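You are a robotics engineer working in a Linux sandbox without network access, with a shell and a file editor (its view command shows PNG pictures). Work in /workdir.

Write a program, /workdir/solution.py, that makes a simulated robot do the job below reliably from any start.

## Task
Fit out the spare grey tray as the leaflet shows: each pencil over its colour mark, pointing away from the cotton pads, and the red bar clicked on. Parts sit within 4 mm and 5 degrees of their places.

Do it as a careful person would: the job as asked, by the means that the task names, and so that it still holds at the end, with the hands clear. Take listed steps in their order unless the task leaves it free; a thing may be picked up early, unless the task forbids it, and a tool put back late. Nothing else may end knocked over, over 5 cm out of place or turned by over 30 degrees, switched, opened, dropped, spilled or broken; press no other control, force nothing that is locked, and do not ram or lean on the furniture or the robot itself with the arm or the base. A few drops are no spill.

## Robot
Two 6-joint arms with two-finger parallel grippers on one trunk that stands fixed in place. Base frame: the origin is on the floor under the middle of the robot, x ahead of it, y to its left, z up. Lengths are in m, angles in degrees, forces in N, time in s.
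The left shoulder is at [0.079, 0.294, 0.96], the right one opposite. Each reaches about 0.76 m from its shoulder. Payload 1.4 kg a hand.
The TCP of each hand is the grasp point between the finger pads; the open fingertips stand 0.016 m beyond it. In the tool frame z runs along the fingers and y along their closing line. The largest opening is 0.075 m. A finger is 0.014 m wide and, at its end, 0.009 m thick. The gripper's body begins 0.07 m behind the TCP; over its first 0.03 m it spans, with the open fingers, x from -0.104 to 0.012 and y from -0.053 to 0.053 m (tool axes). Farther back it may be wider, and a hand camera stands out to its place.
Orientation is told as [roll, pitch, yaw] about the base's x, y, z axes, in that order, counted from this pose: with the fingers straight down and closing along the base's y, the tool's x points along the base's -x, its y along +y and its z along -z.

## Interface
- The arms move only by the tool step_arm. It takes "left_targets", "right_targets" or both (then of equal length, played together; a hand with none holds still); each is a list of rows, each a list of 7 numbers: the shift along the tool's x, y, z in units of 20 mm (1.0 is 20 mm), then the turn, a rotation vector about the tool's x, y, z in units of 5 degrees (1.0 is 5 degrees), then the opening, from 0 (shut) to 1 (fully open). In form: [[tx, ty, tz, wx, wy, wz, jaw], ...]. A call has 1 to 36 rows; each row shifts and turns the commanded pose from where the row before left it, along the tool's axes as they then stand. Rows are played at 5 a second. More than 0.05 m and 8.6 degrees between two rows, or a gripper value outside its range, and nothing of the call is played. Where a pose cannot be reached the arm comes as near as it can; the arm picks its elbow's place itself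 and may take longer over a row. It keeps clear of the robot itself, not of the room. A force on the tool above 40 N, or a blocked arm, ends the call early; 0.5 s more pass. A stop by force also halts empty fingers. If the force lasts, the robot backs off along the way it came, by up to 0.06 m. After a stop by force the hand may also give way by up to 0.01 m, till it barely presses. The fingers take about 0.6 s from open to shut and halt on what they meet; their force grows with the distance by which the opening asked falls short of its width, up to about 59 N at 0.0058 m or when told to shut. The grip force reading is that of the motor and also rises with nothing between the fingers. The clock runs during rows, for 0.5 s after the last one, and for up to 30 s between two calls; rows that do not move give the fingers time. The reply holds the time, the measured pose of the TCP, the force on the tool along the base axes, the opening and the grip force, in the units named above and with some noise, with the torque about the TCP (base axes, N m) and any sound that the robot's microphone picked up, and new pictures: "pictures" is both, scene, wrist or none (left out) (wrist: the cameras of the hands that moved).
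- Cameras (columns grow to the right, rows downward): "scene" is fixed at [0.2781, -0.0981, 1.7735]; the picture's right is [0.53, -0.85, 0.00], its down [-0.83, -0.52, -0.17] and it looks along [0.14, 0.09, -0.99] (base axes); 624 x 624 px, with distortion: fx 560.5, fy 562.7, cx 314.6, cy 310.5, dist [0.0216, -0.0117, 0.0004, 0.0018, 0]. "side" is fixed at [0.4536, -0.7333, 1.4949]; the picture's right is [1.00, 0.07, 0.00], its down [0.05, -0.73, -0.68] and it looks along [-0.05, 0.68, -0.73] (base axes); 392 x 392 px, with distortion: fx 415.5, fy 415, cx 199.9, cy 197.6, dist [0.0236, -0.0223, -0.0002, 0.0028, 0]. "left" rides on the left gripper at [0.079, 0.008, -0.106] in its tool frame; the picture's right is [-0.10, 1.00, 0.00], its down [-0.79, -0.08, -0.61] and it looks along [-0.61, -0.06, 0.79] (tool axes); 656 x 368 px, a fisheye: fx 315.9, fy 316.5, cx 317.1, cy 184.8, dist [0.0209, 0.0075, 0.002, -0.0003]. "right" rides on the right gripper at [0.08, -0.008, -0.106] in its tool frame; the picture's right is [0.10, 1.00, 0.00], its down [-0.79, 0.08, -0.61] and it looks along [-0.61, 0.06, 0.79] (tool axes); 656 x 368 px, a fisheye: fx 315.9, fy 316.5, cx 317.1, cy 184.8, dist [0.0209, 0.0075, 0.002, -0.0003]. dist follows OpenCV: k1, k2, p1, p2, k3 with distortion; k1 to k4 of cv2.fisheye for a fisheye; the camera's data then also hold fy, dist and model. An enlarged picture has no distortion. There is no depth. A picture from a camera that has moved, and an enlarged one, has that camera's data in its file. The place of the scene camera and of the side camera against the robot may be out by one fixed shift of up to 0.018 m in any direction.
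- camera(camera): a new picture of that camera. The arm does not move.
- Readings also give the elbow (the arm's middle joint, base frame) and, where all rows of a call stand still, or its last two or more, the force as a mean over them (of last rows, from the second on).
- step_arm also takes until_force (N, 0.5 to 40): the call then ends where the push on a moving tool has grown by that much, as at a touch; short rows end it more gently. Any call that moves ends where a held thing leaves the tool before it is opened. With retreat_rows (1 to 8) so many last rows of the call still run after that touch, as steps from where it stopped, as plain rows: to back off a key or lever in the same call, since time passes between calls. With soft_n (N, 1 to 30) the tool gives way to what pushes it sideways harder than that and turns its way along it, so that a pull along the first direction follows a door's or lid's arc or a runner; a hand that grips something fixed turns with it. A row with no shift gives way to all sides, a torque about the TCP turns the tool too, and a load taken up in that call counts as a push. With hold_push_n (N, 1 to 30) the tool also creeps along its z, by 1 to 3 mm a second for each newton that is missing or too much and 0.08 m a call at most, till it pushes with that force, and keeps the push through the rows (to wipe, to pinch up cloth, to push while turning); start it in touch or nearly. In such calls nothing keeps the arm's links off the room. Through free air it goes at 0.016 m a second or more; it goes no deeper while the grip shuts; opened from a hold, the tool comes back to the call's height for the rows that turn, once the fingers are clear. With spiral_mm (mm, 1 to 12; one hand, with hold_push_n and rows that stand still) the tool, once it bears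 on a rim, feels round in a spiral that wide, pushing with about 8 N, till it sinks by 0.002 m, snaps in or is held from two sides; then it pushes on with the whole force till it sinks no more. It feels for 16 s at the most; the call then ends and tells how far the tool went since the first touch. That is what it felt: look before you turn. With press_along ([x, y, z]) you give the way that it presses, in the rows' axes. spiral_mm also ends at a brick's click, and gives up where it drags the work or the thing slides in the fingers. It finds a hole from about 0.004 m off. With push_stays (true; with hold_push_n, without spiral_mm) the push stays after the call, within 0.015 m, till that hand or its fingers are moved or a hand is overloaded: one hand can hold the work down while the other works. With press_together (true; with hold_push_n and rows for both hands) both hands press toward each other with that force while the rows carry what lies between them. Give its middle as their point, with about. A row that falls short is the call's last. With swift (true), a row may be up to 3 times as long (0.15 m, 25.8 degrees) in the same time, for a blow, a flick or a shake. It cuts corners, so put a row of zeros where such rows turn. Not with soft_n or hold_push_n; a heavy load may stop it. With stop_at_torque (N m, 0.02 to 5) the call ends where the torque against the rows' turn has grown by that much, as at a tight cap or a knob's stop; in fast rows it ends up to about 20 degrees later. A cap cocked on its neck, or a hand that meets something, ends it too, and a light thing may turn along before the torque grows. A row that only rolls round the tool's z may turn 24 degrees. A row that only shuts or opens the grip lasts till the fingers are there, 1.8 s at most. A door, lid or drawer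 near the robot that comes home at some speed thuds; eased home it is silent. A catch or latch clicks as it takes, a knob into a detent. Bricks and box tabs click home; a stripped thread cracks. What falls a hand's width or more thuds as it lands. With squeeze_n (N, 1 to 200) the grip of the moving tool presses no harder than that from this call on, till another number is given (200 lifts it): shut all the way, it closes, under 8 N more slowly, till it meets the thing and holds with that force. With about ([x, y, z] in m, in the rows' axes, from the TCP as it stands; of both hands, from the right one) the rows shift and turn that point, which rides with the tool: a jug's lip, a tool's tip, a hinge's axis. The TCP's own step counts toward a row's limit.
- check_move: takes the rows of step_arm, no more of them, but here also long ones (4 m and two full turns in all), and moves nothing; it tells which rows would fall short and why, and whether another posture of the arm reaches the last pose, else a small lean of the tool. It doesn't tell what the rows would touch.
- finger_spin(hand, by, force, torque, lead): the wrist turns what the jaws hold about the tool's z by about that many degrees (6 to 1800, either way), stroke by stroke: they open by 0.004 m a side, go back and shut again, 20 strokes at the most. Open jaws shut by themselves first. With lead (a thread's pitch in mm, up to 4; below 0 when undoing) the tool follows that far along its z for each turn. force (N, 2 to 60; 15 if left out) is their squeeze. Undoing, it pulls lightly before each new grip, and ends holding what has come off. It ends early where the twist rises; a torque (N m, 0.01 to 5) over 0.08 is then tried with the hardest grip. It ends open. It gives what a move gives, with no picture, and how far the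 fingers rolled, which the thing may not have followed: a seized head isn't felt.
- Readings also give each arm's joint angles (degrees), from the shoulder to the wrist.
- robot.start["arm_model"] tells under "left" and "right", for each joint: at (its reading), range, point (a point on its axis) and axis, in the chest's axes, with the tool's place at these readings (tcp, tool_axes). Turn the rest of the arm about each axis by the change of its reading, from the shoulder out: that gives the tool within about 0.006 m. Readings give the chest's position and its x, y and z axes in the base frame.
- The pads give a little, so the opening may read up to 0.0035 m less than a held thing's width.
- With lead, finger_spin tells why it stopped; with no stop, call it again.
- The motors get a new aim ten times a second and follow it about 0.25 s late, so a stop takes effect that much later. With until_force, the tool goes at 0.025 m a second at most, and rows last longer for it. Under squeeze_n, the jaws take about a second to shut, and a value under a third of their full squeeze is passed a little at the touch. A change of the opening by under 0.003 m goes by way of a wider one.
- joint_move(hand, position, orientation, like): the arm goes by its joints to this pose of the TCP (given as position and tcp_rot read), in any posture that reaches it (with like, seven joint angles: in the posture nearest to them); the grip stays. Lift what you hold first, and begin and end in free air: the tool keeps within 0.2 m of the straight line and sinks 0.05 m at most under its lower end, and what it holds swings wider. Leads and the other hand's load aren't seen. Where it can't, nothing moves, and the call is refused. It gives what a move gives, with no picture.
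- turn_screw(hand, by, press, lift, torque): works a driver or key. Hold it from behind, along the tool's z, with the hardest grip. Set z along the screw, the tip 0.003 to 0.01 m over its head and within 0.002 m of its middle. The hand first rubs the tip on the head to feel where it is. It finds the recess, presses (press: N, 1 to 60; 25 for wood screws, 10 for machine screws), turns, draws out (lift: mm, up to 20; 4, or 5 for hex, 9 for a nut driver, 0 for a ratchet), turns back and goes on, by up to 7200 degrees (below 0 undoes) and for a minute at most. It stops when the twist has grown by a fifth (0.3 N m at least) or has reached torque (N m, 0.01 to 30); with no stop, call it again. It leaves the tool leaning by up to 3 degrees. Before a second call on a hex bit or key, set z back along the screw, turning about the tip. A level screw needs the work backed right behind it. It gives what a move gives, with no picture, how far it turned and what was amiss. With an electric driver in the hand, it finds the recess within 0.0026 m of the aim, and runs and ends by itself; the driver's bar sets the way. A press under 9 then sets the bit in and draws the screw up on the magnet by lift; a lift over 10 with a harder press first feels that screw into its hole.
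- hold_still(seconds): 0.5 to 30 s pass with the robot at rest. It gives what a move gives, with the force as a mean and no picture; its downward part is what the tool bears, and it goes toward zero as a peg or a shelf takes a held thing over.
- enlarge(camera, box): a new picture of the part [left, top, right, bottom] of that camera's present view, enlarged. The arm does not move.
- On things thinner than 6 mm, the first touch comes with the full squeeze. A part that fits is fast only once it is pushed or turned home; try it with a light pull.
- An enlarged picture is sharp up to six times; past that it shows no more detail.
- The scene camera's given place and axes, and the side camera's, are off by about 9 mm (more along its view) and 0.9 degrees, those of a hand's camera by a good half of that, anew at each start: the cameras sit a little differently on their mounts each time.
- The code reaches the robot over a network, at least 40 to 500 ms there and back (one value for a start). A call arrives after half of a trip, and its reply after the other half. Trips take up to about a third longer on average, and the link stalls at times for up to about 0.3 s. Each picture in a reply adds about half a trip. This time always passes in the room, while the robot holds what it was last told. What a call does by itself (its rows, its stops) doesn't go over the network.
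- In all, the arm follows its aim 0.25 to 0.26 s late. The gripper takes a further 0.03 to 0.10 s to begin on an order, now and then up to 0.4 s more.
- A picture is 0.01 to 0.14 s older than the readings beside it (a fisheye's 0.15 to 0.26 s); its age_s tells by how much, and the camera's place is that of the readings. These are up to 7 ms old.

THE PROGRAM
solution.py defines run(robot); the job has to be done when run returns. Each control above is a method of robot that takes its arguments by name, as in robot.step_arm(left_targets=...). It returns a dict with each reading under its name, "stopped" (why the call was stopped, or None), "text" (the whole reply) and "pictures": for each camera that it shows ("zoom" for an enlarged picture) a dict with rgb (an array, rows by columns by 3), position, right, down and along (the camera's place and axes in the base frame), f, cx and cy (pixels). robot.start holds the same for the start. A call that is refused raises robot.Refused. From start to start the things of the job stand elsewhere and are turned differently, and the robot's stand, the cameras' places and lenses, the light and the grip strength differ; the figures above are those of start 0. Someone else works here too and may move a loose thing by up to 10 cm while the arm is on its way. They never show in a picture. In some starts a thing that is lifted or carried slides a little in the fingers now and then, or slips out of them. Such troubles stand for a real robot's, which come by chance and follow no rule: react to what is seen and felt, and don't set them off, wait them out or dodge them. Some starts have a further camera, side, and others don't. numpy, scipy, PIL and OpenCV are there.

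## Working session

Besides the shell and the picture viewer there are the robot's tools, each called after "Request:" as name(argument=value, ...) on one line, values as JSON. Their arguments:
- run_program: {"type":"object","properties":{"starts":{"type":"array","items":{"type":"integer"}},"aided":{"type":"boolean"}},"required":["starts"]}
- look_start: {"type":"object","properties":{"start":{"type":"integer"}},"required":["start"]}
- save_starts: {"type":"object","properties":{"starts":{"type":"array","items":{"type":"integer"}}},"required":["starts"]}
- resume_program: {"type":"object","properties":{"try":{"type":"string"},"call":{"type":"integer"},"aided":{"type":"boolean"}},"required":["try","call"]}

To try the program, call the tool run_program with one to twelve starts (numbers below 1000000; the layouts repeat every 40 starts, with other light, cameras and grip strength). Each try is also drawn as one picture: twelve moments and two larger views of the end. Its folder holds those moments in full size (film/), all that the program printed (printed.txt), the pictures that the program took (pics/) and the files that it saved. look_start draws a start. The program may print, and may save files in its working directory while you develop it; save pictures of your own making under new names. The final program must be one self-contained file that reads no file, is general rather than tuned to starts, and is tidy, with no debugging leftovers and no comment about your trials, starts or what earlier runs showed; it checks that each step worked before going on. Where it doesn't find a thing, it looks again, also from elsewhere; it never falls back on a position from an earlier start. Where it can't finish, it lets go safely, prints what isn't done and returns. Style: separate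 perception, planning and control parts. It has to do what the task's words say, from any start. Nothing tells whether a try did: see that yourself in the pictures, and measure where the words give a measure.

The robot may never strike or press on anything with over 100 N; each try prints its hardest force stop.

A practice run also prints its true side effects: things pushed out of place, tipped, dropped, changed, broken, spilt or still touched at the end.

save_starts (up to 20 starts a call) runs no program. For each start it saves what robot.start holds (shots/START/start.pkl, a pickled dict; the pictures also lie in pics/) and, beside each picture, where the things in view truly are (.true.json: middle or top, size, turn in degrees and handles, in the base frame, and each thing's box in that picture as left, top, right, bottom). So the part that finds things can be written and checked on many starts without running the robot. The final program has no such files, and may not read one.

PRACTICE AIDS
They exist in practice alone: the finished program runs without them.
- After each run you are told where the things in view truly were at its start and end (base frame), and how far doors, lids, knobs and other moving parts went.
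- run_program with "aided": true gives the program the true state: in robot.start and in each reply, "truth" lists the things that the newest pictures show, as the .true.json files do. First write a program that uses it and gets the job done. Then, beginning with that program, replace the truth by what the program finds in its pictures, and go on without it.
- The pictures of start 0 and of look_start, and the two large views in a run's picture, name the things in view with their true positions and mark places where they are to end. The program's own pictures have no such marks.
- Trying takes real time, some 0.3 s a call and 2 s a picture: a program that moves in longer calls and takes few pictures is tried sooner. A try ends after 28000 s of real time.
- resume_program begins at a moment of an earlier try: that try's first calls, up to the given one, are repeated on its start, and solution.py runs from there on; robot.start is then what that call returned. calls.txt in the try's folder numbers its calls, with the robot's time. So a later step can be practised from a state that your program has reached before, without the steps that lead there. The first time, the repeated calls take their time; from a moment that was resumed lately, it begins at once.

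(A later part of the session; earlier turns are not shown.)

```bash
cd /workdir && cat src/45_plan.py
```

```text
# ======================================================================
# Planning: grasps, ways to let go, and routes
#
# Each choice has a cost: nothing for an upright hand with room to spare, infinity if it cannot be.
# ======================================================================

Grasp = namedtuple("Grasp", "hand hold width cost face")
Pick = namedtuple("Pick", "cost grasp tool opening")
Drag = namedtuple("Drag", "cost grasp tool shifts")
Put = namedtuple("Put", "cost place opening final")
Handover = namedtuple("Handover", "cost place grasp")
HOVER, DIP = 38.0, 7.0
LAST_RESORT = 25.0


def cheapest(options, refine, tries=14):
    """The best refined option, where `refine` can only add to an option's cost; None if none holds."""
    best = None
    for option in sorted(options, key=lambda o: o[0]):
        if option[0] >= (best.cost if best else np.inf) or tries == 0:
            break
        refined = refine(*option)
        if refined and refined.cost < np.inf:
            tries -= 1
            best = refined if best is None or refined.cost < best.cost else best
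    return best


def chest_room(model, tool, points):
    """How far some points in a tool's frame stay from the chest."""
    if carry(model.in_base(tool), points[::5])[:, 0].min() > CHEST_FRONT + 80:
        return np.inf
    return clearance(CHEST, carry(model.as_read(tool), points)).min()


def margins(model, tool, points):
    """How far an arm stays from its joints' limits, its hand from the chest, and its elbow from straight."""
    joints = model.kinematics.solve(model.in_base(tool)) - model.state[2]
    slack = model.kinematics.slack(joints)
    return slack, chest_room(model, tool, points) if slack >= 0 else np.inf, joints[2]


def off_chest(model, tool, points, room):
    """A tool's pose, moved ahead until some points in its frame have room before the chest."""
    return shift(*max(0.0, room - chest_room(model, tool, points)) * model.base[:3, 0]) @ tool


def effort(model, tool, opening, rise=HOVER):
    """The cost for an arm to hold its tool at a pose and straight above it."""
    worst, points = np.full(3, np.inf), np.vstack(hand_points(math.ceil(opening)))
    for height in {rise, 0.0}:
        worst = np.minimum(worst, margins(model, shift(z=height) @ tool, points))
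        if worst[0] < 0.8 or worst[1] < 10:
            return np.inf
    marginal = worst[0] < 2.5 or worst[1] < 17
    return ((np.maximum([10, 40, 58] - worst, 0) / [5, 12, 16]) ** 2).sum() + LAST_RESORT * marginal


def crowding(obstacles, tool, opening, sway=5):
    """The cost of a hand's nearness to things, when its body may be off by `sway`."""
    fingers, body = hand_points(math.ceil(opening))
    room = np.r_[clearance(obstacles, carry(tool, fingers)), (clearance(obstacles, carry(tool, body)) - sway) / 3]
    if room.min() < 0.3:
        return np.inf
    return 3 * (np.maximum(1 - np.sort(room)[:12] / 3, 0) ** 2).mean() + max(1 - room.min() / 6, 0) ** 2


def pointing(spot, yaw, lean, distance):
    """The pose of a tool that points at a spot from a distance, leaning away from its camera's side."""
    return shift(*spot) @ turn(Z_AXIS, yaw) @ turn(Y_AXIS, -lean) @ DOWN @ shift(z=-distance)


def vantage(model, spot, yaws, distance, slant):
    """A pose from which a hand's camera sees a spot, leaning by `slant` along one of `yaws` if it can."""
    options = [((swing / 30) ** 2 + ((lean - slant) / 20) ** 2 + (more / 40) ** 2,
                pointing(spot, yaw + swing, lean, distance + more))
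               for yaw in yaws for swing in (0, -25, 25, -55, 55, -90, 90)
               for lean in (-15, 0, 10, 25, 40) for more in (0, 50, 110)]

    def refine(cost, tool):
        over_chest = max(CHEST_FRONT + 20 - model.in_base(tool @ model.mount)[0, 3], 0)
        return Put(cost + (over_chest / 15) ** 2 + effort(model, tool, 50, 0.0), tool, None, False)

    best = cheapest(options, refine)
    return best and best.place


def backed_off(tool, distance):
    """A tool's pose, drawn back upward in the plane between its fingers."""
    return shift(*distance * unit(Z_AXIS - tool[2, 1] * tool[:3, 1])) @ tool


def outlook(model, tool, part, obstacles):
    """The pose from which a hand has its last look at a part that it is to grip at a pose.

    Over a pencil it stands toward its camera's side, which brings the nearer end well into the picture.
    It stands high enough for the fingers to close in from wide open without catching on anything.
    """
    poses = [backed_off(tool, 22) @ shift(x, 0, -24) for x in ((20, 10, 0) if part.kind == "pencil" else (0,))]
    lowest = next((t for t in poses if effort(model, t, 50, 0.0) < LAST_RESORT), backed_off(tool, HOVER))
    swept = np.vstack([hand_points(opening)[0] for opening in range(int(FULL_OPENING), 0, -15)])
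    poses = [backed_off(lowest, more) for more in range(0, 40, 6)]
    return next((t for t in poses if clearance(obstacles, carry(t, swept)).min() > 6), poses[-1])


def dipped(part, place, hold, inset, height, tilt):
    """The tool's pose that tilts a wall over its place, with the nearer end's corner lowest.

    That corner is `inset` from where it is to end, and at `height`.
    """
    end = 1.0 if carry(hold, (0, 0, FINGERTIP))[0] > 0 else -1.0
    corner = (end * part.half[0], 0, -part.half[2])
    return place @ shift(-end * inset, 0, height - FLOOR_Z) @ pivot(corner, Y_AXIS, end * tilt) @ hold


def route(model, target, points, obstacles):
    """True poses that take a hand, whose shape with its load is `points`, clear of things to a pose."""
    def raised(t, height):
        return off_chest(model, shift(z=max(0.0, height - carry(t, points)[:, 2].min())) @ t, points, min(height, 30))

    start, ways = model.tool(), []
    for height in (-100, 45, 80, 120, 170, 230):
        top, end = raised(start, height), raised(target, height)
        first, last = model.joints_for(top), model.joints_for(end)
        count = int(max(np.abs(last - first).max() / 6.5, gap(top, end)[0] / 32, gap(top, end)[1] / 7)) + 1
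        crossing = [raised(model.tool_at(q), height) for q in np.linspace(first, last, count + 1)[1:]]
        rising, sinking = between(start, top, 25, 7), between(end, target, 25, 7)
        room = min(clearance(obstacles, carry(t, points)).min() for t in [top] + crossing)
        slack, chest, _ = np.min([margins(model, t, points) for t in rising + crossing + sinking], 0)
        ways.append((min(room - 9 - min(count, 6), chest - 20, slack * 5), rising + crossing + sinking))
        if ways[-1][0] > 0:
            break
    return max(ways, key=lambda way: way[0])[1]


class Planner:
    """Ways to bring one part to its place: straight, by way of a free spot, or from hand to hand."""

    LEANS = (-30, -20, -10, 0, 10, 20, 28, 36, 46)
    ROLLS, SKEWS = (0, 7, 13, 21, 25, 30, 38, 46), (15, -15, 30, -30, 45, -45)
    STOPOVER, DRAG, HANDOVER = 5.0, 7.0, 8.0

    def __init__(self, world, models, part):
        self.world, self.models, self.part = world, models, part
        self.obstacles = world.obstacles(part)

    @property
    def top(self):
        """The face of the part that is up where it lies."""
        return max((turn(X_AXIS, a) for a in (0, 90, 180, 270)), key=lambda f: (self.part.pose @ f)[2, 2])

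    def grasps(self, face):
        """Grasps by either hand that come down the z of `face` and close along its y."""
        part, points = self.part, carry(inverse(face), self.part.points)
        half = points[:, 0].max()
        for offset in (15.0 if part.kind == "pencil" else PITCH) * np.arange(-4, 5):
            if abs(offset) > half - 10:
                continue
            slab = points[np.abs(points[:, 0] - offset) < 6.9]
            top = slab[:, 2].max()
            across = slab[slab[:, 2] > top - part.bite, 1]
            for end, lean in itertools.product((0, 180), self.LEANS):
                corner = np.clip(lean / 5, -4.3, 4.3) * (-1 if end else 1) * (part.kind != "pencil")
                tip = (offset + corner, (across.min() + across.max()) / 2,
                       top - part.bite + 4 * abs(math.sin(math.radians(lean))))
                hold = face @ pointing(tip, end, lean, FINGERTIP)
                x, _, z = carry(inverse(hold) @ face, (half if end else -half, 0, 0))
                unseen = min(max(10 - heading((z + 106, 79 - x)), 0) / 4, 1.7) ** 2
                cost = (lean / 20) ** 2 + 2.5 * (offset / half) ** 2 + unseen
                yield from (Grasp(hand, hold, np.ptp(across), cost, face) for hand in self.models)

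    def swung(self, grasp, roll, skew):
        """The part's pose once fingers have shut on it that are rolled round its length, and askew to it."""
        centre = carry(grasp.hold, (0, 0, FINGERTIP - 4))
        rolled = pivot(centre * (self.part.kind != "pencil"), grasp.face[:3, 0], roll)
        return self.part.pose @ pivot(centre, grasp.face[:3, 2], skew) @ rolled

    def free_to_turn(self, grasp, skew):
        """Tells whether the part meets nothing while fingers that are askew to it turn it their way."""
        rooms = [clearance(self.obstacles, carry(shift(z=1.5) @ self.swung(grasp, 0, angle), self.part.points)).min()
                 for angle in np.linspace(0, skew, 4)]
        return min(rooms) > min(rooms[0], 0) - 1

    def swings(self, grasp, skews):
        """The rolls and skews, each with a cost, in which an arm reaches a grasp where the part lies."""
        part = self.part
        ease, steepest = {"pencil": (25, 46), "block": (11, 30), "wall": (14, 38), "bar": (14, 21)}[part.kind]
        in_tray = np.all(np.abs(part.pose[:2, 3]) < TRAY_HALF)
        spare = np.abs(grasp.face[:3, 0]) @ part.half - abs(grasp.face[:3, 0] @ carry(grasp.hold, (0, 0, FINGERTIP)))
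        for skew in skews:
            if skew and grasp.width / 2 * abs(math.tan(math.radians(skew))) >= spare - 5:
                continue
            for size in (size for size in self.ROLLS if size <= (21 if skew else steepest)):
                efforts = {roll: effort(self.models[grasp.hand], self.swung(grasp, roll, skew) @ grasp.hold,
                                        grasp.width + 12, 12.0) for roll in {size, -size}}
                yield from ((cost + (roll / ease) ** 2 + abs(skew) / 10, roll, skew)
                            for roll, cost in efforts.items() if cost < np.inf)
                if min(efforts.values()) < 0.3 and not in_tray:
                    break

    def roomy_pick(self, cost, grasp, roll, skew):
        """A pick with its depth and its opening fitted to what lies around; None if there is no room."""
        part, picks = self.part, []
        span = (grasp.width + 14 * abs(math.sin(math.radians(skew)))) / math.cos(math.radians(skew))
        span += 8 * abs(math.sin(math.radians(roll))) * (part.kind != "pencil")
        if span > FULL_OPENING - 6 or skew and not self.free_to_turn(grasp, skew):
            return None
        itself = placed(part.solids, part.pose)
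        most = part.bite - (5.6 if part.kind == "pencil" else 4.3) + 3 * abs(grasp.hold[:3, 2] @ grasp.face[:3, 0])
        if part.kind != "pencil":
            most += min(0.0, 1.5 - grasp.width / 2 * abs(math.tan(math.radians(roll))))
        for rise in np.linspace(0, most, int(most / 1.3) + 2) if most > 0 else [most]:
            shallow = abs(rise) / part.bite + 6 * (rise / part.bite) ** 2
            lifted = grasp._replace(hold=shift(*rise * grasp.face[:3, 2]) @ grasp.hold, cost=grasp.cost + shallow)
            tool = self.swung(grasp, roll, skew) @ lifted.hold
            shut = crowding(self.obstacles, tool, grasp.width)
            for spare, tight in ((16, 0.0), (10, 0.6), (6, 2.0)) if shut < np.inf else ():
                opening = min(span + spare, FULL_OPENING)
                crowded = max(shut, crowding(self.obstacles + itself, tool, opening))
                picks.append(Pick(cost + shallow + tight + crowded, lifted, tool, opening))
                if crowded < shut + 0.3:
                    break
            if picks and shut < 0.4 and picks[-1].cost < np.inf:
                break
        return min(picks, key=lambda p: p.cost, default=None)

    def tilts(self):
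        """Turns, with their costs, out of which the part falls into its place: a roll, or one end up."""
        part = self.part
        if part.kind == "pencil":
            return [((roll / 25) ** 2, turn(X_AXIS, roll)) for roll in (0, 14, -14, 26, -26)]
        raised = [(1.5 + angle / 20, pivot(part.half * (end, 0, -1), Y_AXIS, end * angle))
                  for end in (-1, 1) for angle in (15, 20, 26) if part.kind == "block"]
        skid = 0.85 if part.material == "pads" else 0.25
        raised = [(cost, shift(-skid * tilt[0, 3]) @ tilt) for cost, tilt in raised]
        return [(0.0, np.eye(4))] + [(cost, tilt) for cost, tilt in raised
                                     if clearance(self.obstacles, carry(part.goal @ tilt, part.points)).min() > 1]

    def seats(self, grasp):
        """Poses at the part's place in which a grasp may let go of it, with their costs."""
        part, model = self.part, self.models[grasp.hand]
        for twin, (awkward, tilt) in itertools.product(part.twins, self.tilts):
            seat = part.goal @ tilt @ twin
            if (seat @ grasp.hold)[2, 2] < (-0.85 if part.kind == "bar" else -0.65) and abs(grasp.hold[0, 1]) < 0.5:
                cost = awkward + effort(model, seat @ grasp.hold, grasp.width + 7)
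                tip = carry(twin @ grasp.hold, (0, 0, FINGERTIP))
                if part.kind == "bar":
                    cost += (tip[0] / 14) ** 2
                if part.kind == "wall" and cost < np.inf:
                    cost = max(cost, effort(model, dipped(part, seat, grasp.hold, 3, RIM_Z, DIP), grasp.width, 0.0))
                    cost += (max(tip[2] - part.half[2] + 9, 0) / 2) ** 2
                if cost < np.inf:
                    yield cost, seat

    def ending(self, grasp):
        """How a grasp best lets go of the part at its place, or just over it; None if it cannot."""
        opening = grasp.width + (4.0 if self.part.kind == "pencil" else 7.0)
        if self.part.kind == "pencil":
            offsets = [(0.4 * abs(aside) + 0.15 * lift, shift(aside, 0, lift))
                       for aside in (0, 2, -2) for lift in (0, 2.5, 5, 8, 11, 15)]
        else:
            lifts = (0, 2.5, 5, 8, 12, 17) if self.part.kind == "block" else (0, 1.5, 3, 5)
            offsets = [(0.6 * lift, shift(z=lift)) for lift in lifts]
        options = [(cost + more, offset @ seat) for cost, seat in self.seats(grasp) for more, offset in offsets]
        return cheapest(options, lambda cost, place: Put(
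            cost + crowding(self.obstacles, place @ grasp.hold, opening), place, opening, True), 5)

    def finishers(self):
        """Good grasps for the last leg, of each hand and from each end, with the cost of that leg."""
        groups = {}
        for grasp in self.grasps(np.eye(4)):
            cost = grasp.cost + min((cost for cost, _ in self.seats(grasp)), default=np.inf)
            key = grasp.hand, grasp.hold[0, 0] > 0, np.sign(round(carry(grasp.hold, (0, 0, FINGERTIP))[0] / 40))
            groups.setdefault(key, []).append((cost, grasp))
        best = [option for options in groups.values() for option in sorted(options, key=lambda o: o[0])[:2]]
        endings = [(grasp, self.ending(grasp)) for cost, grasp in best if cost < np.inf]
        return [grasp._replace(cost=grasp.cost + ending.cost) for grasp, ending in endings if ending]

    def free_spots(self):
        """Level poses on the board, with their costs, at which there is room for the part."""
        part, cell = self.part, 4.0
        taken = np.ones((int(np.ptp(BOARD_X) / cell) + 2, int(np.ptp(BOARD_Y) / cell) + 2), np.uint8)
        taken[1:-1, 1:-1] = 0
        corner = np.array([BOARD_X[0], BOARD_Y[0]]) - cell / 2
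        for solid in self.world.solids(part):
            if solid.corners[:, 2].max() > 1:
                cells = np.int32((solid.corners[:, :2] - corner) / cell + 0.5)
                cv2.fillConvexPoly(taken, cv2.convexHull(cells[:, ::-1].copy()), 1)
        room = ndimage.distance_transform_edt(1 - taken) * cell
        outline = np.array(list(itertools.product(np.linspace(-1, 1, 13), (-1, 1), (0,)))) * part.half
        spots = []
        for x, y, yaw in itertools.product(range(*BOARD_X, 25), range(*BOARD_Y, 25), range(0, 360, 30)):
            spot = shift(x, y) @ turn(Z_AXIS, yaw)
            least = ndimage.map_coordinates(room, ((carry(spot, outline)[:, :2] - corner) / cell).T, order=0).min()
            if least > 10:
                spots.append(((max(30 - least, 0) / 15) ** 2, spot))
        return spots[::len(spots) // 400 + 1]

    def laid_out(self, face):
        """The part's poses on the free spots when the z of `face` points up, with their costs."""
        lie = shift(z=-carry(inverse(face), self.part.points)[:, 2].min()) @ inverse(face)
        return [(cost, spot @ lie) for cost, spot in self.free_spots]

    def stopovers(self):
        """Free spots from which some finisher reaches the part, with the cost of all that follows."""
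        last_legs = sorted(self.finishers, key=lambda grasp: grasp.cost)
        options = []
        for cost, spot in self.laid_out(np.eye(4)):
            best = np.inf
            for grasp in last_legs:
                if grasp.cost < best:
                    best = min(best, grasp.cost + effort(self.models[grasp.hand], spot @ grasp.hold, grasp.width + 12))
            options.append((self.STOPOVER + cost + best, spot))
        return options

    def set_down(self, grasp, options):
        """The best of some spots for a grasp to leave the part on; None if it reaches none."""
        def refine(cost, spot):
            tool, opening = spot @ grasp.hold, grasp.width + 8
            cost += effort(self.models[grasp.hand], tool, opening) if tool[2, 2] < -0.65 else np.inf
            if cost < np.inf:
                lifted = shift(z=max(0.0, 1.0 - carry(tool, hand_points(math.ceil(opening))[0])[:, 2].min()))
                return Put(cost + crowding(self.obstacles, lifted @ tool, opening), lifted @ spot, opening, False)
            return None
        return cheapest(options, refine, 6)

    def aside(self, grasp):
        """Where a grasp lays the part down when it cannot go on: on a free spot, else right below."""
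        face = min((turn(X_AXIS, a) for a in (0, 90, 180, 270)), key=lambda f: f[:3, 2] @ grasp.hold[:3, 2])
        here = self.models[grasp.hand].tool() @ inverse(grasp.hold)
        options = [(cost + gap(here, spot)[0] / 200, spot) for cost, spot in self.laid_out(face)]
        below = Put(0.0, self.world.resting(self.part, levelled(here)), grasp.width + 8, False)
        return self.set_down(grasp, options) or below

    def meeting(self, cost, giver, taker):
        """Where two hands best meet to pass the part between their grasps; None if they cannot."""
        fingers, body = hand_points(math.ceil(taker.width + 24))
        others = placed(sum(hand_solids(giver.width + 12), []), giver.hold)
        room = min(clearance(others, carry(taker.hold, points)).min() - margin
                   for points, margin in ((fingers, 4), (body, 7)))
        if room < 0:
            return None
        down = giver.hold[:3, 2] + taker.hold[:3, 2]
        roll = math.degrees(math.atan2(-down[1], -down[2]) if np.hypot(*down[1:]) > 0.3 else math.pi / 2)
        options = []
        for yaw, more in itertools.product(range(0, 360, 20), (0, -20, 20, 180)):
            rotation = turn(Z_AXIS, yaw) @ turn(X_AXIS, roll + more)
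            ways = [(self.models[g.hand].in_base(rotation @ g.hold)[1:3, 2] * (1 if g.hand == "right" else -1, -1))
                    for g in (giver, taker)]
            if np.all(np.array(ways) > (0.3, -0.15)):
                options += [(cost + (max(8 - room, 0) / 8) ** 2 + (wrap(more, 180) / 30) ** 2 + abs(y) / 200,
                             shift(*carry(self.models[giver.hand].base, (x, y, BOARD_HEIGHT + 95))) @ rotation)
                            for x, y in itertools.product((350, 410), (0, -90, 90))]

        def refine(cost, place):
            tools = [(self.models[g.hand], place @ g.hold @ shift(z=back)) for g in (giver, taker) for back in (0, -45)]
            for model, tool in tools:
                cost += effort(model, tool, 40, 0.0) / 2 if cost < np.inf else 0
            if cost < np.inf:
                cost += sum(crowding(self.obstacles, tool, FULL_OPENING) for _, tool in tools)
            return Handover(cost, place, taker)
        return cheapest(options, refine, 4)

    def onward(self, grasp, keep=None):
        """What best follows once a grasp holds the part: a Put or a Handover; None if nothing can.

        The free spot of `keep`, to which the hand is already on its way, is kept if it will do.
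        """
        part = self.part
        if isinstance(keep, Put) and not keep.final:
            return self.set_down(grasp, [(0.0, keep.place)]) or self.onward(grasp)
        ways = [self.ending(grasp)]
        if ways[0] is None or (ways[0].cost > self.STOPOVER and keep is None):
            if abs(grasp.hold[1, 2]) < 0.7 and any((twin @ grasp.hold)[2, 2] < -0.65 for twin in part.twins):
                ways.append(self.set_down(grasp, self.stopovers))
            else:
                options = [(self.HANDOVER + taker.cost, grasp, taker._replace(hold=twin @ taker.hold))
                           for taker in self.finishers for twin in part.twins if taker.hand != grasp.hand]
                ways.append(cheapest(options, self.meeting, 3))
        return min((way for way in ways if way), key=lambda way: way.cost, default=None)

    def bias(self, grasp, keep):
        """A cost for grasps unlike `keep`, for which the hand is already on its way, and for those tried before."""
        alike = [other and other.hand == grasp.hand and max(gap(other.hold, grasp.hold)) < 9
                 for other in [keep] + self.part.tried]
        return 2.0 * (keep is not None and not alike[0]) + 2.5 * sum(alike[1:])

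    def pick(self, keep=None):
        """The pick that begins the best whole way; None if there is none."""
        def refine(_, cost, *approach):
            pick = self.roomy_pick(cost, *approach)
            onward = pick and pick.cost < np.inf and self.onward(pick.grasp)
            return pick._replace(cost=pick.cost + onward.cost) if onward else None

        part, picks = self.part, []
        faces = [self.top, self.top @ turn(Z_AXIS, 90)] if 2 * part.half[0] < FULL_OPENING - 10 else [self.top]
        detour = self.STOPOVER if part.pose[2, 2] > 0.7 else self.HANDOVER
        for skews in ((0,), self.SKEWS):
            options = []
            for grasp in itertools.chain(*map(self.grasps, faces)):
                swings, own = list(self.swings(grasp, skews)), grasp.cost + self.bias(grasp, keep)
                rest = min([detour] + [cost for cost, _ in self.seats(grasp)]) if swings else 0
                options += [(own + cost + rest, own + cost, grasp, *swing) for cost, *swing in swings]
            picks += filter(None, [cheapest(options, refine, 30 if part.kind == "block" else 8)])
            if part.seated or picks and picks[0].cost < detour + 2:
                break
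        return min(picks, key=lambda pick: pick.cost, default=None)

    def slides(self):
        """For each hand, the shifts by which the part slides past all things to where that hand is at ease."""
        part, step = self.part, 10
        size = 2 * np.abs(self.top[:3, :3].T) @ part.half - (6, 6, 3)
        outline = carry(levelled(part.pose) @ self.top, wire(block(size, UNKNOWN), step))
        ranges = [range(min(int((low - along.min()) / step), 0), max(int((high - along.max()) / step), 0) + 1)
                  for (low, high), along in zip((DRAG_X, DRAG_Y), outline.T)]
        shifts = step * np.array(sorted(itertools.product(*ranges, [0]), key=np.linalg.norm), float)[:2500]
        points = (shifts[:, None] + outline).reshape(-1, 3)
        rooms = np.array([clearance([solid], points).reshape(len(shifts), -1).min(1)
                          for solid in self.world.solids(part) if solid.corners[:, 2].max() > outline[:, 2].min()])
        rooms = rooms[rooms[:, 0] > 0]
        free = np.all(rooms >= np.minimum(rooms[:, :1], 10) - 1, axis=0)
        shifts, tight = shifts[free], (np.maximum(26 - rooms.min(0)[free], 0) / 8) ** 2
        steps = KDTree(shifts).sparse_distance_matrix(KDTree(shifts), 1.5 * step).multiply(1 + tight / 2)
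        lengths, before = dijkstra(steps.tocsr(), indices=0, return_predecessors=True)
        for hand, model in self.models.items():
            spots = carry(inverse(model.base), part.pose[:3, 3] + shifts)
            reach = np.hypot(*(spots - model.kinematics.points[0])[:, :2].T)
            faults = np.maximum([(reach - 440) / 55, (260 - spots[:, 0]) / 18], 0)
            way = [np.argmin((faults ** 2).sum(0) + tight + lengths / 100)]
            while way[0]:
                way.insert(0, before[way[0]])
            if len(way) > 2:
                yield hand, shifts[way]

    def presses(self, hand):
        """Ways for a hand to set the lowest point of its shut fingertips on the middle of the part."""
        middle = self.top[:3, 2] * self.part.half
        for tilt, yaw, spin in itertools.product((0, 12, 22, 32, 40, 46), range(0, 360, 30), range(0, 360, 45)):
            hold = self.top @ pointing((0, 0, 0), yaw, tilt, FINGERTIP) @ turn(Z_AXIS, spin)
            lowest = carry(hold, (*np.sign(np.round(-self.top[:3, 2] @ hold[:3, :2], 3)) * (6.5, 6), FINGERTIP))
            if tilt or not spin:
                yield Grasp(hand, shift(*middle - lowest) @ hold, 0.0, (tilt / 30) ** 2, self.top)

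    def drag(self, keep=None):
        """The best way to draw the part, under the shut fingertips, toward where it can be picked; else None."""
        part, options = self.part, []
        _, width, height = np.abs(self.top[:3, :3].T) @ part.half
        for hand, shifts in self.slides() if height < 0.7 * width else ():
            for grasp in self.presses(hand):
                cost = grasp.cost + self.bias(grasp, keep) + len(shifts) / 20
                options.append((cost + effort(self.models[hand], part.pose @ grasp.hold, 30), cost, grasp, shifts))

        def refine(least, cost, grasp, shifts):
            model, tool, worst, ends = self.models[grasp.hand], part.pose @ grasp.hold, 0.0, []
            for k in [*range(0, len(shifts) - 1, 3), len(shifts) - 1]:
                there = shift(*shifts[k]) @ tool
                worst = max(worst, effort(model, there, 0) + crowding(self.obstacles, there, 0, sway=10))
                if worst == np.inf:
                    break
                ends += [(max(cost + worst + (len(shifts) - 1 - k) / 5, least), k + 1)] * (k > 0)
            cost, count = min(ends, default=(np.inf, 0))
            return Drag(cost, grasp, tool, shifts[:count])

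        return cheapest(options, refine, 40)

    def plan(self, keep=None):
        """How to begin: with a Pick, or with a Drag if that makes the whole way better; None if neither can be."""
        part = self.part
        if keep and not keep.width:
            return self.drag(keep) or self.pick(keep)
        pick = self.pick(keep)
        drags = sum(not grasp.width for grasp in part.tried)
        cost = pick.cost + 2 * (len(part.tried) - drags) if pick else np.inf
        drag = self.drag() if cost > self.DRAG + 3 + drags else None
        if drag and pick:
            lying, part.pose = part.pose, self.world.resting(part, shift(*drag.shifts[-1]) @ levelled(part.pose))
            later, part.pose = self.pick(), lying
            if later and self.DRAG + drags + drag.cost + later.cost < cost:
                return drag
        return pick or drag
```

```bash
cd /workdir && cat dev/build.py | head -150; cut -c1-220 runs/047_start30/out.txt | tail -120
```

```text
import glob,sys
parts=[open(f).read().rstrip('\n') for f in sorted(glob.glob('/workdir/src/*.py'))]
parts+=[open('/workdir/dev/'+n+'.py').read().rstrip('\n') for n in sys.argv[1:]]
s='\n\n\n'.join(parts)+'\n'
compile(s,'solution.py','exec')
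open('/workdir/solution.py','w').write(s); print(len(s.splitlines()),'lines')
[0 0]       anchor at (277.5 445.5 987.4) (277.6 445.4 1003.4) (-0.4 0.0 -0.5)
[2 4]       anchor at (300.8 -141.7 1005.7) (300.8 -141.9 1021.7) (-0.2 1.0 0.1)
[11 11] survey scene (409.3 -152.2 742.2 0.5 -0.0 0.7)
[11 11]   located first pencil rest (271.2 300.9 -4.9 68.6 70.2 69.9) False
[11 11]   located second pencil rest (273.1 21.3 6.6 -0.2 5.4 12.1) False
[11 11]   located cotton pads (2.9 -308.6 10.9 8.1 -3.5 59.5) False
[11 11]   located green eraser (36.0 -209.1 7.3 -0.6 -0.3 73.5) False
[11 11]   located pink eraser (139.5 -343.4 -0.7 -0.6 -0.1 61.7) False
[11 11]   located red bar (198.5 -96.6 10.2 2.2 -0.1 175.3) False
[14 43]  look l 0.82 751  (-7.7 -29.4 7.9) open 75.1
[16 48]  look l 0.89 264  (-2.5 3.2 1.0) open 75.1
[18 52]  look l 0.88 458  (3.0 -2.8 -3.0) open 75.1
[20 56]  look l 0.82 816  (-1.6 -0.1 1.3) open 75.1
[22 60]  look l 0.91 364  (0.9 0.4 -0.2) open 75.1
[22 60] mount (1.0 6.0 2.3 -0.2 -0.0 0.2) off (0.1 -0.1 -0.7 -5.6 -0.5 0.1)
[27 78]  look r 0.81 415  (-10.3 -5.3 -4.0) open 75.1
[29 83]  look r 0.91 544  (21.3 5.9 1.0) open 75.1
[31 87]  look r 0.87 639  (0.1 0.1 -0.2) open 75.1
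[33 91]  look r 0.89 386  (-1.6 0.0 1.2) open 75.1
[35 95]  look r 0.88 607  (0.6 -0.4 -0.1) open 75.1
[35 95] mount (10.5 1.4 0.0 -0.3 -0.0 -0.1) off (-0.2 0.1 0.1 -1.2 -0.2 2.1)
[35 95] ===== first pencil rest r150 (433.1 -152.1 750.6) (412.5 -140.6 749.5)
[35 95]   plan 8.4 l tip(-2.3 6.9 4.0) z(-3.2 -7.7 5.6) w0.0 DRAG (-50.0 160.0 0.0)22 swing (0.0 0.0 0.0)
[40 130]  look l 0.87 216  (-6.9 1.3 -1.2) open 75.1
[40 130]   track first pencil rest sh 1.00 n 63 g 0.75 d (0.3 -0.0 1.3 0.1 -0.0 0.0)   
[40 130]   plan 9.2 l tip(-2.3 6.9 4.0) z(-3.2 -7.7 5.6) w0.0 DRAG (-20.0 160.0 0.0)19 swing (0.0 -0.0 0.0)
[41 141]    jaw 0.0 -> 0.8 0.0 (0.0 -0.1 -0.2)
[43 145]    creep (2.1 -1.1 4.6 -0.1 -0.7 -0.0) F (-4.3 0.8 2.3)
[44 147]     push (693.1 158.0 740.6) (35.6 -1.8 -118.8) (-2.5 1.6 3.9)
[44 147]       lead 10 (-14.7 1.5 -11.4 0.5 3.5 -0.2) at (286.4 296.1 3.9)
[45 149]     push (709.6 167.6 740.0) (35.9 -2.3 -120.0) (-4.1 0.4 4.4)
[45 149]       lead 5 (-18.5 13.7 -11.0 1.6 5.5 1.0) at (302.6 303.4 4.2)
[46 151]     push (714.6 197.8 740.3) (35.3 -2.3 -119.1) (-0.8 -0.4 4.7)
[46 151]       lead 6 (-27.2 17.6 -11.2 2.2 7.1 1.5) at (308.0 334.9 4.3)
[47 152]     push (715.4 216.0 739.7) (36.2 -1.9 -119.4) (0.4 -2.0 4.7)
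[47 152]       lead 5 (-37.1 22.3 -10.5 2.6 9.7 2.3) at (308.6 353.9 2.6)
[48 154] STOPPED stopped in row 5 (left hand): the arm was blocked (hand on something outside); the commanded pose is now the measured one
[48 154] EXTRA [('stopped in row 5 (left hand)', 'the arm was blocked (hand on something outside); the commanded pose is now the measured one')]
[48 154]     push (718.5 236.8 743.5) (36.7 -2.0 -119.6) (3.8 -0.8 -0.5)
[48 154]       anchor at (312.2 375.5 7.1) (718.5 236.8 743.5) (3.8 -0.8 -0.5)
[49 155] PRINT first pencil rest: stopped in row 5 (left hand): the arm was blocked (hand on something outside); the commanded pose is now the measured one
[49 155]   free_hands
[50 156]    jaw 5.7 -> 5.4 0.0 (0.0 0.0 0.0)
[51 158]    creep (1.1 -1.0 -2.2 -0.0 -0.1 -0.1) F (1.3 -0.5 -1.6)
[53 161] ===== first pencil rest r234 (435.5 -147.2 752.5) (412.5 -140.6 749.5)
[53 161]   SEARCH first pencil rest
[62 171] survey scene (409.3 -152.2 742.2 0.5 -0.0 0.7)
[62 171]   located first pencil rest (296.3 376.0 -4.9 69.4 68.9 68.3) False
[65 185]  look l 0.81 310  (-3.0 -3.4 -3.0) open 75.0
[67 189]  look l 0.61 92  MULTI (-2.1 -0.4 -0.2) open 75.0
[67 189]   track first pencil rest sh 1.00 n 52 g 0.77 d (0.5 -0.6 -0.5 0.4 -0.7 -0.1)   
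[67 189]   STUDY first pencil rest True (297.1 376.6 -6.5 70.5 69.6 68.2) 
[67 189]   plan 4.6 l tip(0.0 6.9 4.6) z(-0.0 -7.7 6.4) w0.0 DRAG (-210.0 90.0 0.0)29 swing (0.0 -0.0 -0.0)
[69 210]  look l 0.71 190  MULTI (-1.1 -1.0 -2.9) open 75.0
[69 210]   track first pencil rest sh 1.00 n 35 g 0.78 d (-0.2 -0.3 0.6 -0.0 -0.5 -0.6)   
[69 210]   plan 4.9 l tip(0.0 6.9 4.6) z(-0.0 -7.7 6.4) w0.0 DRAG (-220.0 90.0 0.0)30 swing (0.0 0.0 -0.0)
[70 222]    jaw 0.0 -> 0.3 0.0 (0.9 0.1 -0.2)
[72 225]    creep (0.5 -0.2 1.4 -0.1 -0.1 -0.0) F (-2.8 0.2 1.8)
[73 227]     push (717.9 233.0 740.8) (-35.0 0.4 90.2) (-2.2 -0.4 3.8)
[73 227]       lead 10 (-12.9 0.1 -10.1 0.1 3.5 0.1) at (312.2 376.0 1.2)
[74 228]     push (715.8 243.1 739.6) (-34.3 1.3 89.7) (-0.8 -0.3 3.7)
[74 228]       lead 4 (-19.6 10.2 -8.7 1.2 5.3 0.4) at (310.8 386.3 0.1)
[75 230]     push (712.1 248.9 735.9) (-33.0 1.0 89.6) (-4.0 -1.2 3.1)
[75 230]       lead 3 (-23.4 14.0 -4.9 2.0 6.1 0.6) at (307.4 392.3 -4.3)
[75 230]       anchor at (307.4 392.3 -4.3) (712.1 248.9 735.9) (-4.0 -1.2 3.1)
[76 230]    press 5 (6.7 16.1 -5.7 -0.8 -1.4 -0.4) None ''
[77 232]    creep (-0.7 -0.3 -3.1 -0.1 0.2 -0.1) F (-0.8 0.0 0.0)
[79 235]   plan 7.0 l tip(0.0 7.3 4.2) z(-0.0 -6.9 7.2) w0.0 DRAG (-220.0 70.0 0.0)27 swing (-0.0 -0.0 0.0)
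[81 249]  look l 0.88 189  MULTI (-28.2 2.5 -33.3) open 74.2
[81 249]   track first pencil rest sh 1.00 n 62 g 0.82 d (0.1 1.1 7.1 -0.3 0.1 0.1)   
[81 249]   plan 8.8 l tip(0.0 7.3 4.2) z(-0.0 -6.9 7.2) w0.0 DRAG (-240.0 70.0 0.0)28 swing (0.0 -0.0 0.0)
[83 259]  look l 0.89 118 UNFIXED MULTI (0.3 -0.0 0.3) open 74.2
[85 266]  look l 0.81 551  (19.0 -9.5 12.2) open 74.2
[85 266] PRINT first pencil rest: the board does not show where it should
[85 266] PRINT Given up at: first pencil rest
[85 266]   free_hands
[87 275] PRINT Not done: divider, first pencil rest, second pencil rest, pink pencil, purple pencil, blue pencil, turquoise pencil, green pencil, yellow pencil, orange pencil, red pencil, cotton pads, green eraser, pink 
[87 275] END r410
```

```bash
cd /workdir && cat src/34_lookout.py src/21_parts.py; cat dev/u2.py
```

```text
class Lookout:
    """Takes pictures, and keeps the world and the hands' models true to what they show."""

    TILES = ((40, -280), (40, 0), (40, 280), (250, -260), (250, 0), (250, 260))
    SEARCH_CENTRE = shift(330, 0, BOARD_HEIGHT)

    def __init__(self, robot, world):
        self.robot, self.world = robot, world
        self.cameras = [name for name in ("scene", "side") if name in robot.start["pictures"]]
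        self.board = None

    def survey(self, camera):
        """The work area as a fixed camera shows it; None if the board cannot be made out."""
        whole = View(self.robot.camera(camera=camera)["pictures"][camera])
        known = self.board is not None
        whole.pose = inverse(self.board if known else self.SEARCH_CENTRE) @ whole.given
        solids, spread = self.world.board + self.world.tray, np.diag([20, 20, 20, 1.2, 1.2, 1.2]) ** 2
        blinds = placed(CHEST, whole.pose @ inverse(whole.given))
        believed = whole.pose
        for yaw, reach in [(6, 100)] * known + [(30, 400)]:
            whole.pose = believed
            guesses = match_board(whole, solids, range(-yaw, yaw + 1, 3), reach, blinds)
            fix = max((CameraFix([whole], solids, guess, spread, reach=10) for guess in guesses), key=lambda f: f.count)
            if fix.share > 0.35:
                break
        else:
            return None
        whole.pose = fix.pose
        tiles = [self._zoom(camera, whole, spot) for spot in self.TILES]
        whole.pose = CameraFix(tiles, solids, fix.pose, spread / 9, reach=8).pose
        board = whole.given @ inverse(whole.pose)
        self.board = self.board if known else board
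        return Survey(tiles + [whole], self.world, placed(CHEST, inverse(board)))

    def _zoom(self, camera, whole, spot):
        half = whole.size[0] * 0.185
        middle = np.clip(whole.project(np.array([*spot, 0.0])), half, whole.size - half)
        corners = [int(v) for v in np.r_[middle - half, middle + half]]
        return View(self.robot.enlarge(camera=camera, box=corners)["pictures"]["zoom"])

    def locate(self, survey, parts):
        """Looks for parts in a survey. Each takes the pose found; those not found lose theirs."""
        for part in parts:
            part.pose = None
        for part in reversed(parts):
            sighting = survey.in_store(part)
            part.seated = sighting is not None
            sighting = sighting or survey.find(part)
            part.pose = sighting and part.upright(sighting.pose)

    def look(self, arm, others, without):
        """A picture from a hand's camera, which also corrects that hand's model.

        `others` are further solids that may hide things; `without` is a part not to rely on.
        """
        view, model, world = arm.picture(), arm.model, self.world
        marks = world.board + world.tray + world.shapes(lambda part: part.seated and part is not without)
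        loose = world.shapes(lambda part: not part.seated or part is without)
        guess, doubt, chest = view.pose, model.doubt(), placed(CHEST, model.base)
        riders = (placed(hand_mask(arm.opening) + arm.load, inverse(model.mount))
                  + placed(loose + others + chest, inverse(guess)))
        reach = 5 + 3 * math.sqrt(4 * np.trace(doubt[:3, :3]) + 30 * np.trace(doubt[3:, 3:]))
        fix = CameraFix([view], marks, guess, doubt, riders, min(reach, 30))
        if fix.share < 0.72 and (reach > 30 or fix.missed > 60):
            view.pose = guess
            guesses = match_board(view, marks, range(-12, 13, 3), 110, placed(riders, guess))[:2]
            guesses += [shift(x, y) @ guess for x, y in ((0, 30), (0, -30), (20, 0), (-20, 0))]
            fixes = [CameraFix([view], marks, other, model.doubt(loose=True), riders, 25) for other in guesses]
            better = [f for f in fixes if f.share > max(fix.share + 0.12, 0.68) and f.count > 120]
            if better:
                fix = max(better, key=lambda f: f.share)
                model.loosen()
        view.fixed = fix.share > (0.68 if reach > 30 else 0.56) and fix.count > 25
        view.at_odds = not view.fixed and fix.missed > 100
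        if view.fixed:
            model.correct(fix.pose, fix.information)
        view.pose, view.hand = model.camera(), placed(hand_mask(arm.opening), model.tool()) + chest
        return view

    def track(self, view, part):
        """Finds a part anew in a hand's view, near where it was or else anywhere. Tells whether it is found."""
        world, sighting = self.world, None
        if part.pose is not None:
            guesses = [(part.pose, lying_spread(part.pose, 3, *((0.4, 0.4) if part.seated else (0.9, 1.3)), 2))]
            if not part.seated:
                slides = (0, -7, 7, *part.repeats)
                guesses += [world.lying(part, levelled(part.pose) @ shift(slide)) for slide in slides]
                guesses += part.homed(part.pose)
            sighting = sight(view, part, guesses, world.solids(part) + view.hand)
        if sighting is None or not sighting.likely:
            sighting = Survey([view], world, view.hand).find(part)
            part.seated = part.seated and sighting is None
        if sighting is not None:
            part.pose = part.upright(sighting.pose)
        return sighting is not None

    def pin_down(self, views, part):
        """Takes note of how views from two sides show a part that may lie anyhow at about its pose."""
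        world, line = self.world, shift(*part.pose[:3, 3]) @ turn(Z_AXIS, heading(part.pose[:3, 0]))
        rolls = part.rolls + ((45, -45) if part.kind in ("wall", "bar") else ())
        guesses = [part.pose] + [guess for guess, _ in part.homed(part.pose)]
        guesses += [world.resting(part, line @ turn(X_AXIS, roll)) for roll in rolls]
        scenes = [(view, world.solids(part) + view.hand) for view in views]
        scenes = [(view, scenery, Evidence(view, scenery, part.solids, part.pose)) for view, scenery in scenes]
        best = 0.0
        for guess in guesses:
            covariance, sightings = np.diag([4, 4, 5, 12 * (part.kind != "pencil"), 5, 4]) ** 2, []
            for view, scenery, evidence in scenes * 2:
                sightings.append(Sighting(view, part, guess, covariance, scenery, evidence, True))
                guess, covariance = sightings[-1].pose, sightings[-1].doubt + covariance / 16
            first, second = sightings[-2:]
            if first.likely and second.likely and first.merit * second.merit > best:
                best, part.pose = first.merit * second.merit, part.upright(guess)

    def in_hand(self, view, arm):
        """The tool's pose on the part that a hand holds, as its view shows it; None if the part is not there."""
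        pads = shift(z=FINGERTIP - 4)
        spread = np.diag([1.5, 0.4, 1.2, 1.0, 1.2, 0.8]) ** 2
        slides = (0,) if arm.part.kind == "pencil" else (0, -5, 5, *arm.part.repeats[:2])
        holds = [shift(slide) @ arm.grasp.hold @ pads for slide in slides]
        guesses = [(arm.pose @ pads @ inverse(hold), adjoint(hold) @ spread @ adjoint(hold).T) for hold in holds]
        sighting = sight(view, arm.part, guesses, self.world.solids() + view.hand, held=True)
        if sighting.likely:
            return inverse(sighting.pose) @ arm.pose
        return None if sighting.ruled_out else arm.grasp.hold

    def offered(self, view, giver, where):
        """The pose of a part that the other hand holds near `where`; None if it is not there."""
        fingers = placed(hand_mask(giver.opening), where @ giver.grasp.hold)
        spread = np.diag([3.0, 3.0, 3.0, 1.5, 1.5, 1.5]) ** 2
        guesses = [(where @ shift(0, y), spread) for y in (0, 6, -6)]
        guesses += [(where @ shift(slide), spread) for slide in giver.part.repeats[:2]]
        sighting = sight(view, giver.part, guesses, self.world.solids() + view.hand + fingers, held=True)
        if sighting.likely:
            return sighting.pose
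        return None if sighting.ruled_out else where

    def in_place(self, view, part, earlier=None):
        """The sighting of a part that should sit in its place, but may have caught on something.

        How a block is tilted shows only with an `earlier` sighting from another side.
        """
        spread = (2.0, 6.0) if part.kind == "block" else (0.6, 1.0)
        guesses = [(part.goal, lying_spread(part.goal, 2, *spread, 2))]
        if part.kind == "block" and earlier and earlier.likely:
            guesses = [(earlier.pose, earlier.doubt + lying_spread(earlier.pose, 0.5, 0.5, 1.0, 0.5))]
        offsets = ((-10, 0), (9, 0)) if part.kind == "pencil" else ((-6, 0), (6, 0), (0, -4), (0, 4))
        guesses += [self.world.lying(part, part.goal @ shift(x, y)) for x, y in offsets]
        sighting = sight(view, part, guesses, self.world.solids(part) + view.hand)
        ray = (sighting.pose - view.pose)[:3, 3]
        sighting.pose = shift(*ray * max(part.goal[2, 3] - sighting.pose[2, 3], 0) / ray[2]) @ sighting.pose
        return sighting
class Part:
    """A thing to fit: its shape, its place in the tray, and where it is believed to be.

    `rolls` are the turns about its long axis in which it can lie, `twins` the turns that leave it
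    looking the same, `repeats` the shifts along it that nearly do, and `bite` how far below its top
    the fingertips take it. It is `seated` while notches or slots hold it true. It has no `pose` while
    it is held or lost. `tried` lists the grasps that it has been taken with. It is `fitted` once it
    has been seen in its place, or else `left` as near to it as it can be brought.
    """

    TOLERANCE = np.array([3.3, 4.5])

    def __init__(self, name, kind, material, solids, goal, rolls, twins, bite):
        self.name, self.kind, self.material, self.solids = name, kind, material, solids
        self.goal, self.rolls, self.twins, self.bite = goal, rolls, twins, bite
        self.points = wire(solids, 4.0)
        self.half = np.abs(self.points).max(0)
        self.repeats = PITCH * np.array([-1, 1, -2, 2] if material == "rest" else [])
        self.pose, self.tried = None, []
        self.seated = self.fitted = self.left = False

    def lies(self):
        """The ways in which it can lie along a given line."""
        ends = (0, 180) if self.kind == "pencil" else (0,)
        return [turn(Z_AXIS, end) @ turn(X_AXIS, roll) for end in ends for roll in self.rolls]

    def upright(self, t):
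        """The same pose, named so that the part's z points as far up as it can."""
        if self.kind == "pencil":
            return t @ turn(X_AXIS, math.degrees(math.atan2(-t[2, 1], t[2, 2])))
        return max((t @ twin for twin in self.twins), key=lambda p: round(p[2, 2], 3))

    def sits(self, t, leniency=1.0):
        """Tells whether a pose is near enough to the part's place, below which it cannot truly be."""
        if t is None:
            return False
        t = shift(z=max(self.goal[2, 3] - t[2, 3], 0)) @ self.upright(t)
        return any(np.all(gap(self.goal, t @ twin) < leniency * self.TOLERANCE) for twin in self.twins)

    def homed(self, t):
        """The guess, if it is worth one, that a wall seen at about a pose has dropped into its slots."""
        offset = inverse(self.goal) @ t
        near = np.hypot(*offset[:2, 3]) < 25 and abs(offset[0, 0]) > 0.95
        return [(self.goal, lying_spread(self.goal, 1.5, 0.6, 1.0, 1.0))] if near and self.kind == "wall" else []

    def seen_at(self, t):
        """Takes note of the pose that the part shows in at its place, or that it does not (None)."""
        self.fitted = self.sits(t)
        self.seated = self.fitted and self.kind != "block"
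        self.pose = self.pose if t is None else self.upright(t)
        if self.seated:
            self.pose = self.goal @ shift(carry(inverse(self.goal), t[:3, 3])[0] * (self.kind == "pencil"))


def parts_in_order():
    """The parts in the order of the leaflet's steps."""
    reversible = [np.eye(4), turn(Z_AXIS, 180)]
    even = reversible + [turn(X_AXIS, 180), turn(Y_AXIS, 180)]
    any_roll = (0, 90, -90, 180)
    parts = [Part("divider", "wall", "divider", block((132.6, 3, 26), "divider"),
                  shift(0, DIVIDER_Y, FLOOR_Z + 13), (0, 90), even, 11.5)]
    parts += [Part(name + " pencil rest", "wall", "rest", rest_solids(), shift(0, y, FLOOR_Z + 8.8),
                   any_roll, reversible, 14.5) for name, y in zip(("first", "second"), REST_Y)]
    parts += [Part(colour + " pencil", "pencil", colour, pencil_solids(colour),
                   shift(mark_x(colour), PENCIL_Y, 19.7) @ turn(Z_AXIS, -90), (0,), [np.eye(4)], 7.3)
              for colour in reversed(COLOURS)]
    parts.append(Part("cotton pads", "block", "pads", pads_solids(),
                      shift(27.5, 97, FLOOR_Z + 12.2) @ turn(Z_AXIS, 90), (0, 90), even, 14.0))
    parts += [Part(name, "block", name, block((55.6, 23.6, 14.8), name), shift(-35, y, FLOOR_Z + 7.2),
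                   (0, 90), even, 6.5) for name, y in (("green eraser", 76.5), ("pink eraser", 120.5))]
    parts.append(Part("red bar", "bar", "bar", bar_solids(), shift(0, BAR_Y, 33.1), any_roll, reversible, 8.0))
    return parts


class World:
    """The board with all that is known to lie on it or beside it."""

    def __init__(self):
        self.board, self.tray, self.parts = board_solids(), tray_solids(), parts_in_order()

    def shapes(self, wanted):
        """The solids of the wanted ones among the parts that lie at a known place."""
        return [s for p in self.parts if p.pose is not None and wanted(p) for s in placed(p.solids, p.pose)]

    def solids(self, without=None):
        return self.board + self.tray + self.shapes(lambda part: part is not without)

    def obstacles(self, without=None):
        """What a hand has to keep clear of. The fingertips may just touch the ground."""
        return [s.at(shift(z=-2.5)) if s.material in GROUNDS else s for s in self.solids(without) + surroundings()]

    def resting(self, part, level):
        """The pose in which a part, let down from a level pose, comes to lie on what is under it."""
        along, across = level[:3, 0], np.cross(Z_AXIS, level[:3, 0])
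        width = np.abs(across @ level[:3, :3]) @ part.half
        u, v = (a.ravel() for a in np.meshgrid(np.linspace(-1, 1, 61) * (part.half[0] - 0.7),
                                               np.array([-1, 0, 1]) * max(width - 1.2, 0.3)))
        offsets = u[:, None] * along + v[:, None] * across
        over = turn(along, 180)
        belly = height_at(placed(part.solids, over @ pose(level[:3, :3])), carry(over, offsets))
        solids, points = self.solids(part), level[:3, 3] + offsets
        leeway = (-0.7, 0.7) if part.kind == "pencil" else (-2, -1, 0, 1, 2)
        ground = np.min([height_at(solids, points + side * across) for side in leeway], 0)
        needed = (np.maximum(ground, TABLE_Z) + belly).clip(-100)
        answer = linprog([1, 1, 1, 0.3 * width, 0.3 * width], -np.column_stack([np.ones_like(u), u, -u, v, -v]),
                         -needed, bounds=[(None, None)] + [(0, 0.5)] * 4).x
        pitch, roll = np.arctan([answer[1] - answer[2], answer[3] - answer[4]])
        rotation = rotation_of(along * roll * (width > 10) - across * pitch)
        return pose(rotation @ level[:3, :3], [*level[:2, 3], answer[0]])

    def lying(self, part, level):
        """Where a part lies near a level pose, and how unsure that is (in the part's frame)."""
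        guess = self.resting(part, level)
        covariance = lying_spread(guess, 4, 0.9, 1.3, 3)
        for x, y in ((5, 0), (-5, 0), (0, 4), (0, -4)):
            other = self.resting(part, shift(*(x * level[:3, 0] + y * np.cross(Z_AXIS, level[:3, 0]))) @ level)
            other[:2, 3] = guess[:2, 3]
            step = step_of(inverse(guess) @ other)
            covariance += np.outer(step, step) / 4
        return guess, covariance


def lying_spread(t, level, height, tilt, yaw):
    """The covariance, in its own frame, of a part that lies at pose `t`."""
    axes = np.kron(np.eye(2), t[:3, :3].T)
    return axes @ np.diag(np.array([level, level, height, tilt, tilt, yaw]) ** 2) @ axes.T


def height_at(solids, points):
    """The height of the topmost solid over each point; minus infinity where there is none."""
    eye = np.r_[points[:, :2].mean(0), 1e6]
    rays = unit(points * [1, 1, 0] - eye)
    return eye[2] + cast(solids, eye, rays)[1] * rays[:, 2]
exec(open('/workdir/dev/plib.py').read())
def gd(g): return g.hand[0]+'%d'%np.degrees(np.arccos(np.clip(-g.hold[:3,2]@g.face[:3,2],-1,1)))+':'
kinds=os.environ.get('K','rest bar').split()
def trace(W,M,p):
    txt=''
    for leg in range(4):
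        P=Planner(W,M,p); k=P.plan()
        if k is None: txt+='NOPLAN'; break
        if isinstance(k,Drag):
            txt+='D%.0f(%d,%d)'%(k.cost,*k.shifts[-1,:2])+gd(k.grasp); p.pose=W.resting(p,shift(*k.shifts[-1])@levelled(p.pose)); continue
        o=P.onward(k.grasp); sw=step_of(inverse(k.grasp.face)@inverse(p.pose)@k.tool@inverse(k.grasp.hold)@k.grasp.face)
        txt+=gd(k.grasp)+"%.0f"%k.cost+"r%.0f"%sw[3]*bool(abs(sw[3])>5)+"k%.0f"%sw[5]*bool(abs(sw[5])>5)+'w%.0f'%k.grasp.width+'z%.0f'%(k.grasp.face[:3,2]@carry(k.grasp.hold,(0,0,16)))
        if isinstance(o,Handover): txt+='H'; o=P.onward(o.grasp)
        if o.final: break
        txt+='S'; p.pose=o.place
    return txt
if __name__=='__main__':
  for s in map(int,sys.argv[1:]):
    W,M,O=setup(s); out=[]; T0=time.time()
    for p in W.parts:
        if p.material in kinds or p.kind in kinds:
            at='(%d,%d,%d|%d)'%(*p.pose[:3,3],heading(p.pose[:3,0])%180)
            out.append(p.name[:2]+at+trace(W,M,p))
        p.pose=p.goal
    print(s,O[:2].round(),' '.join(out),'%.0fs'%(time.time()-T0),flush=True)
```

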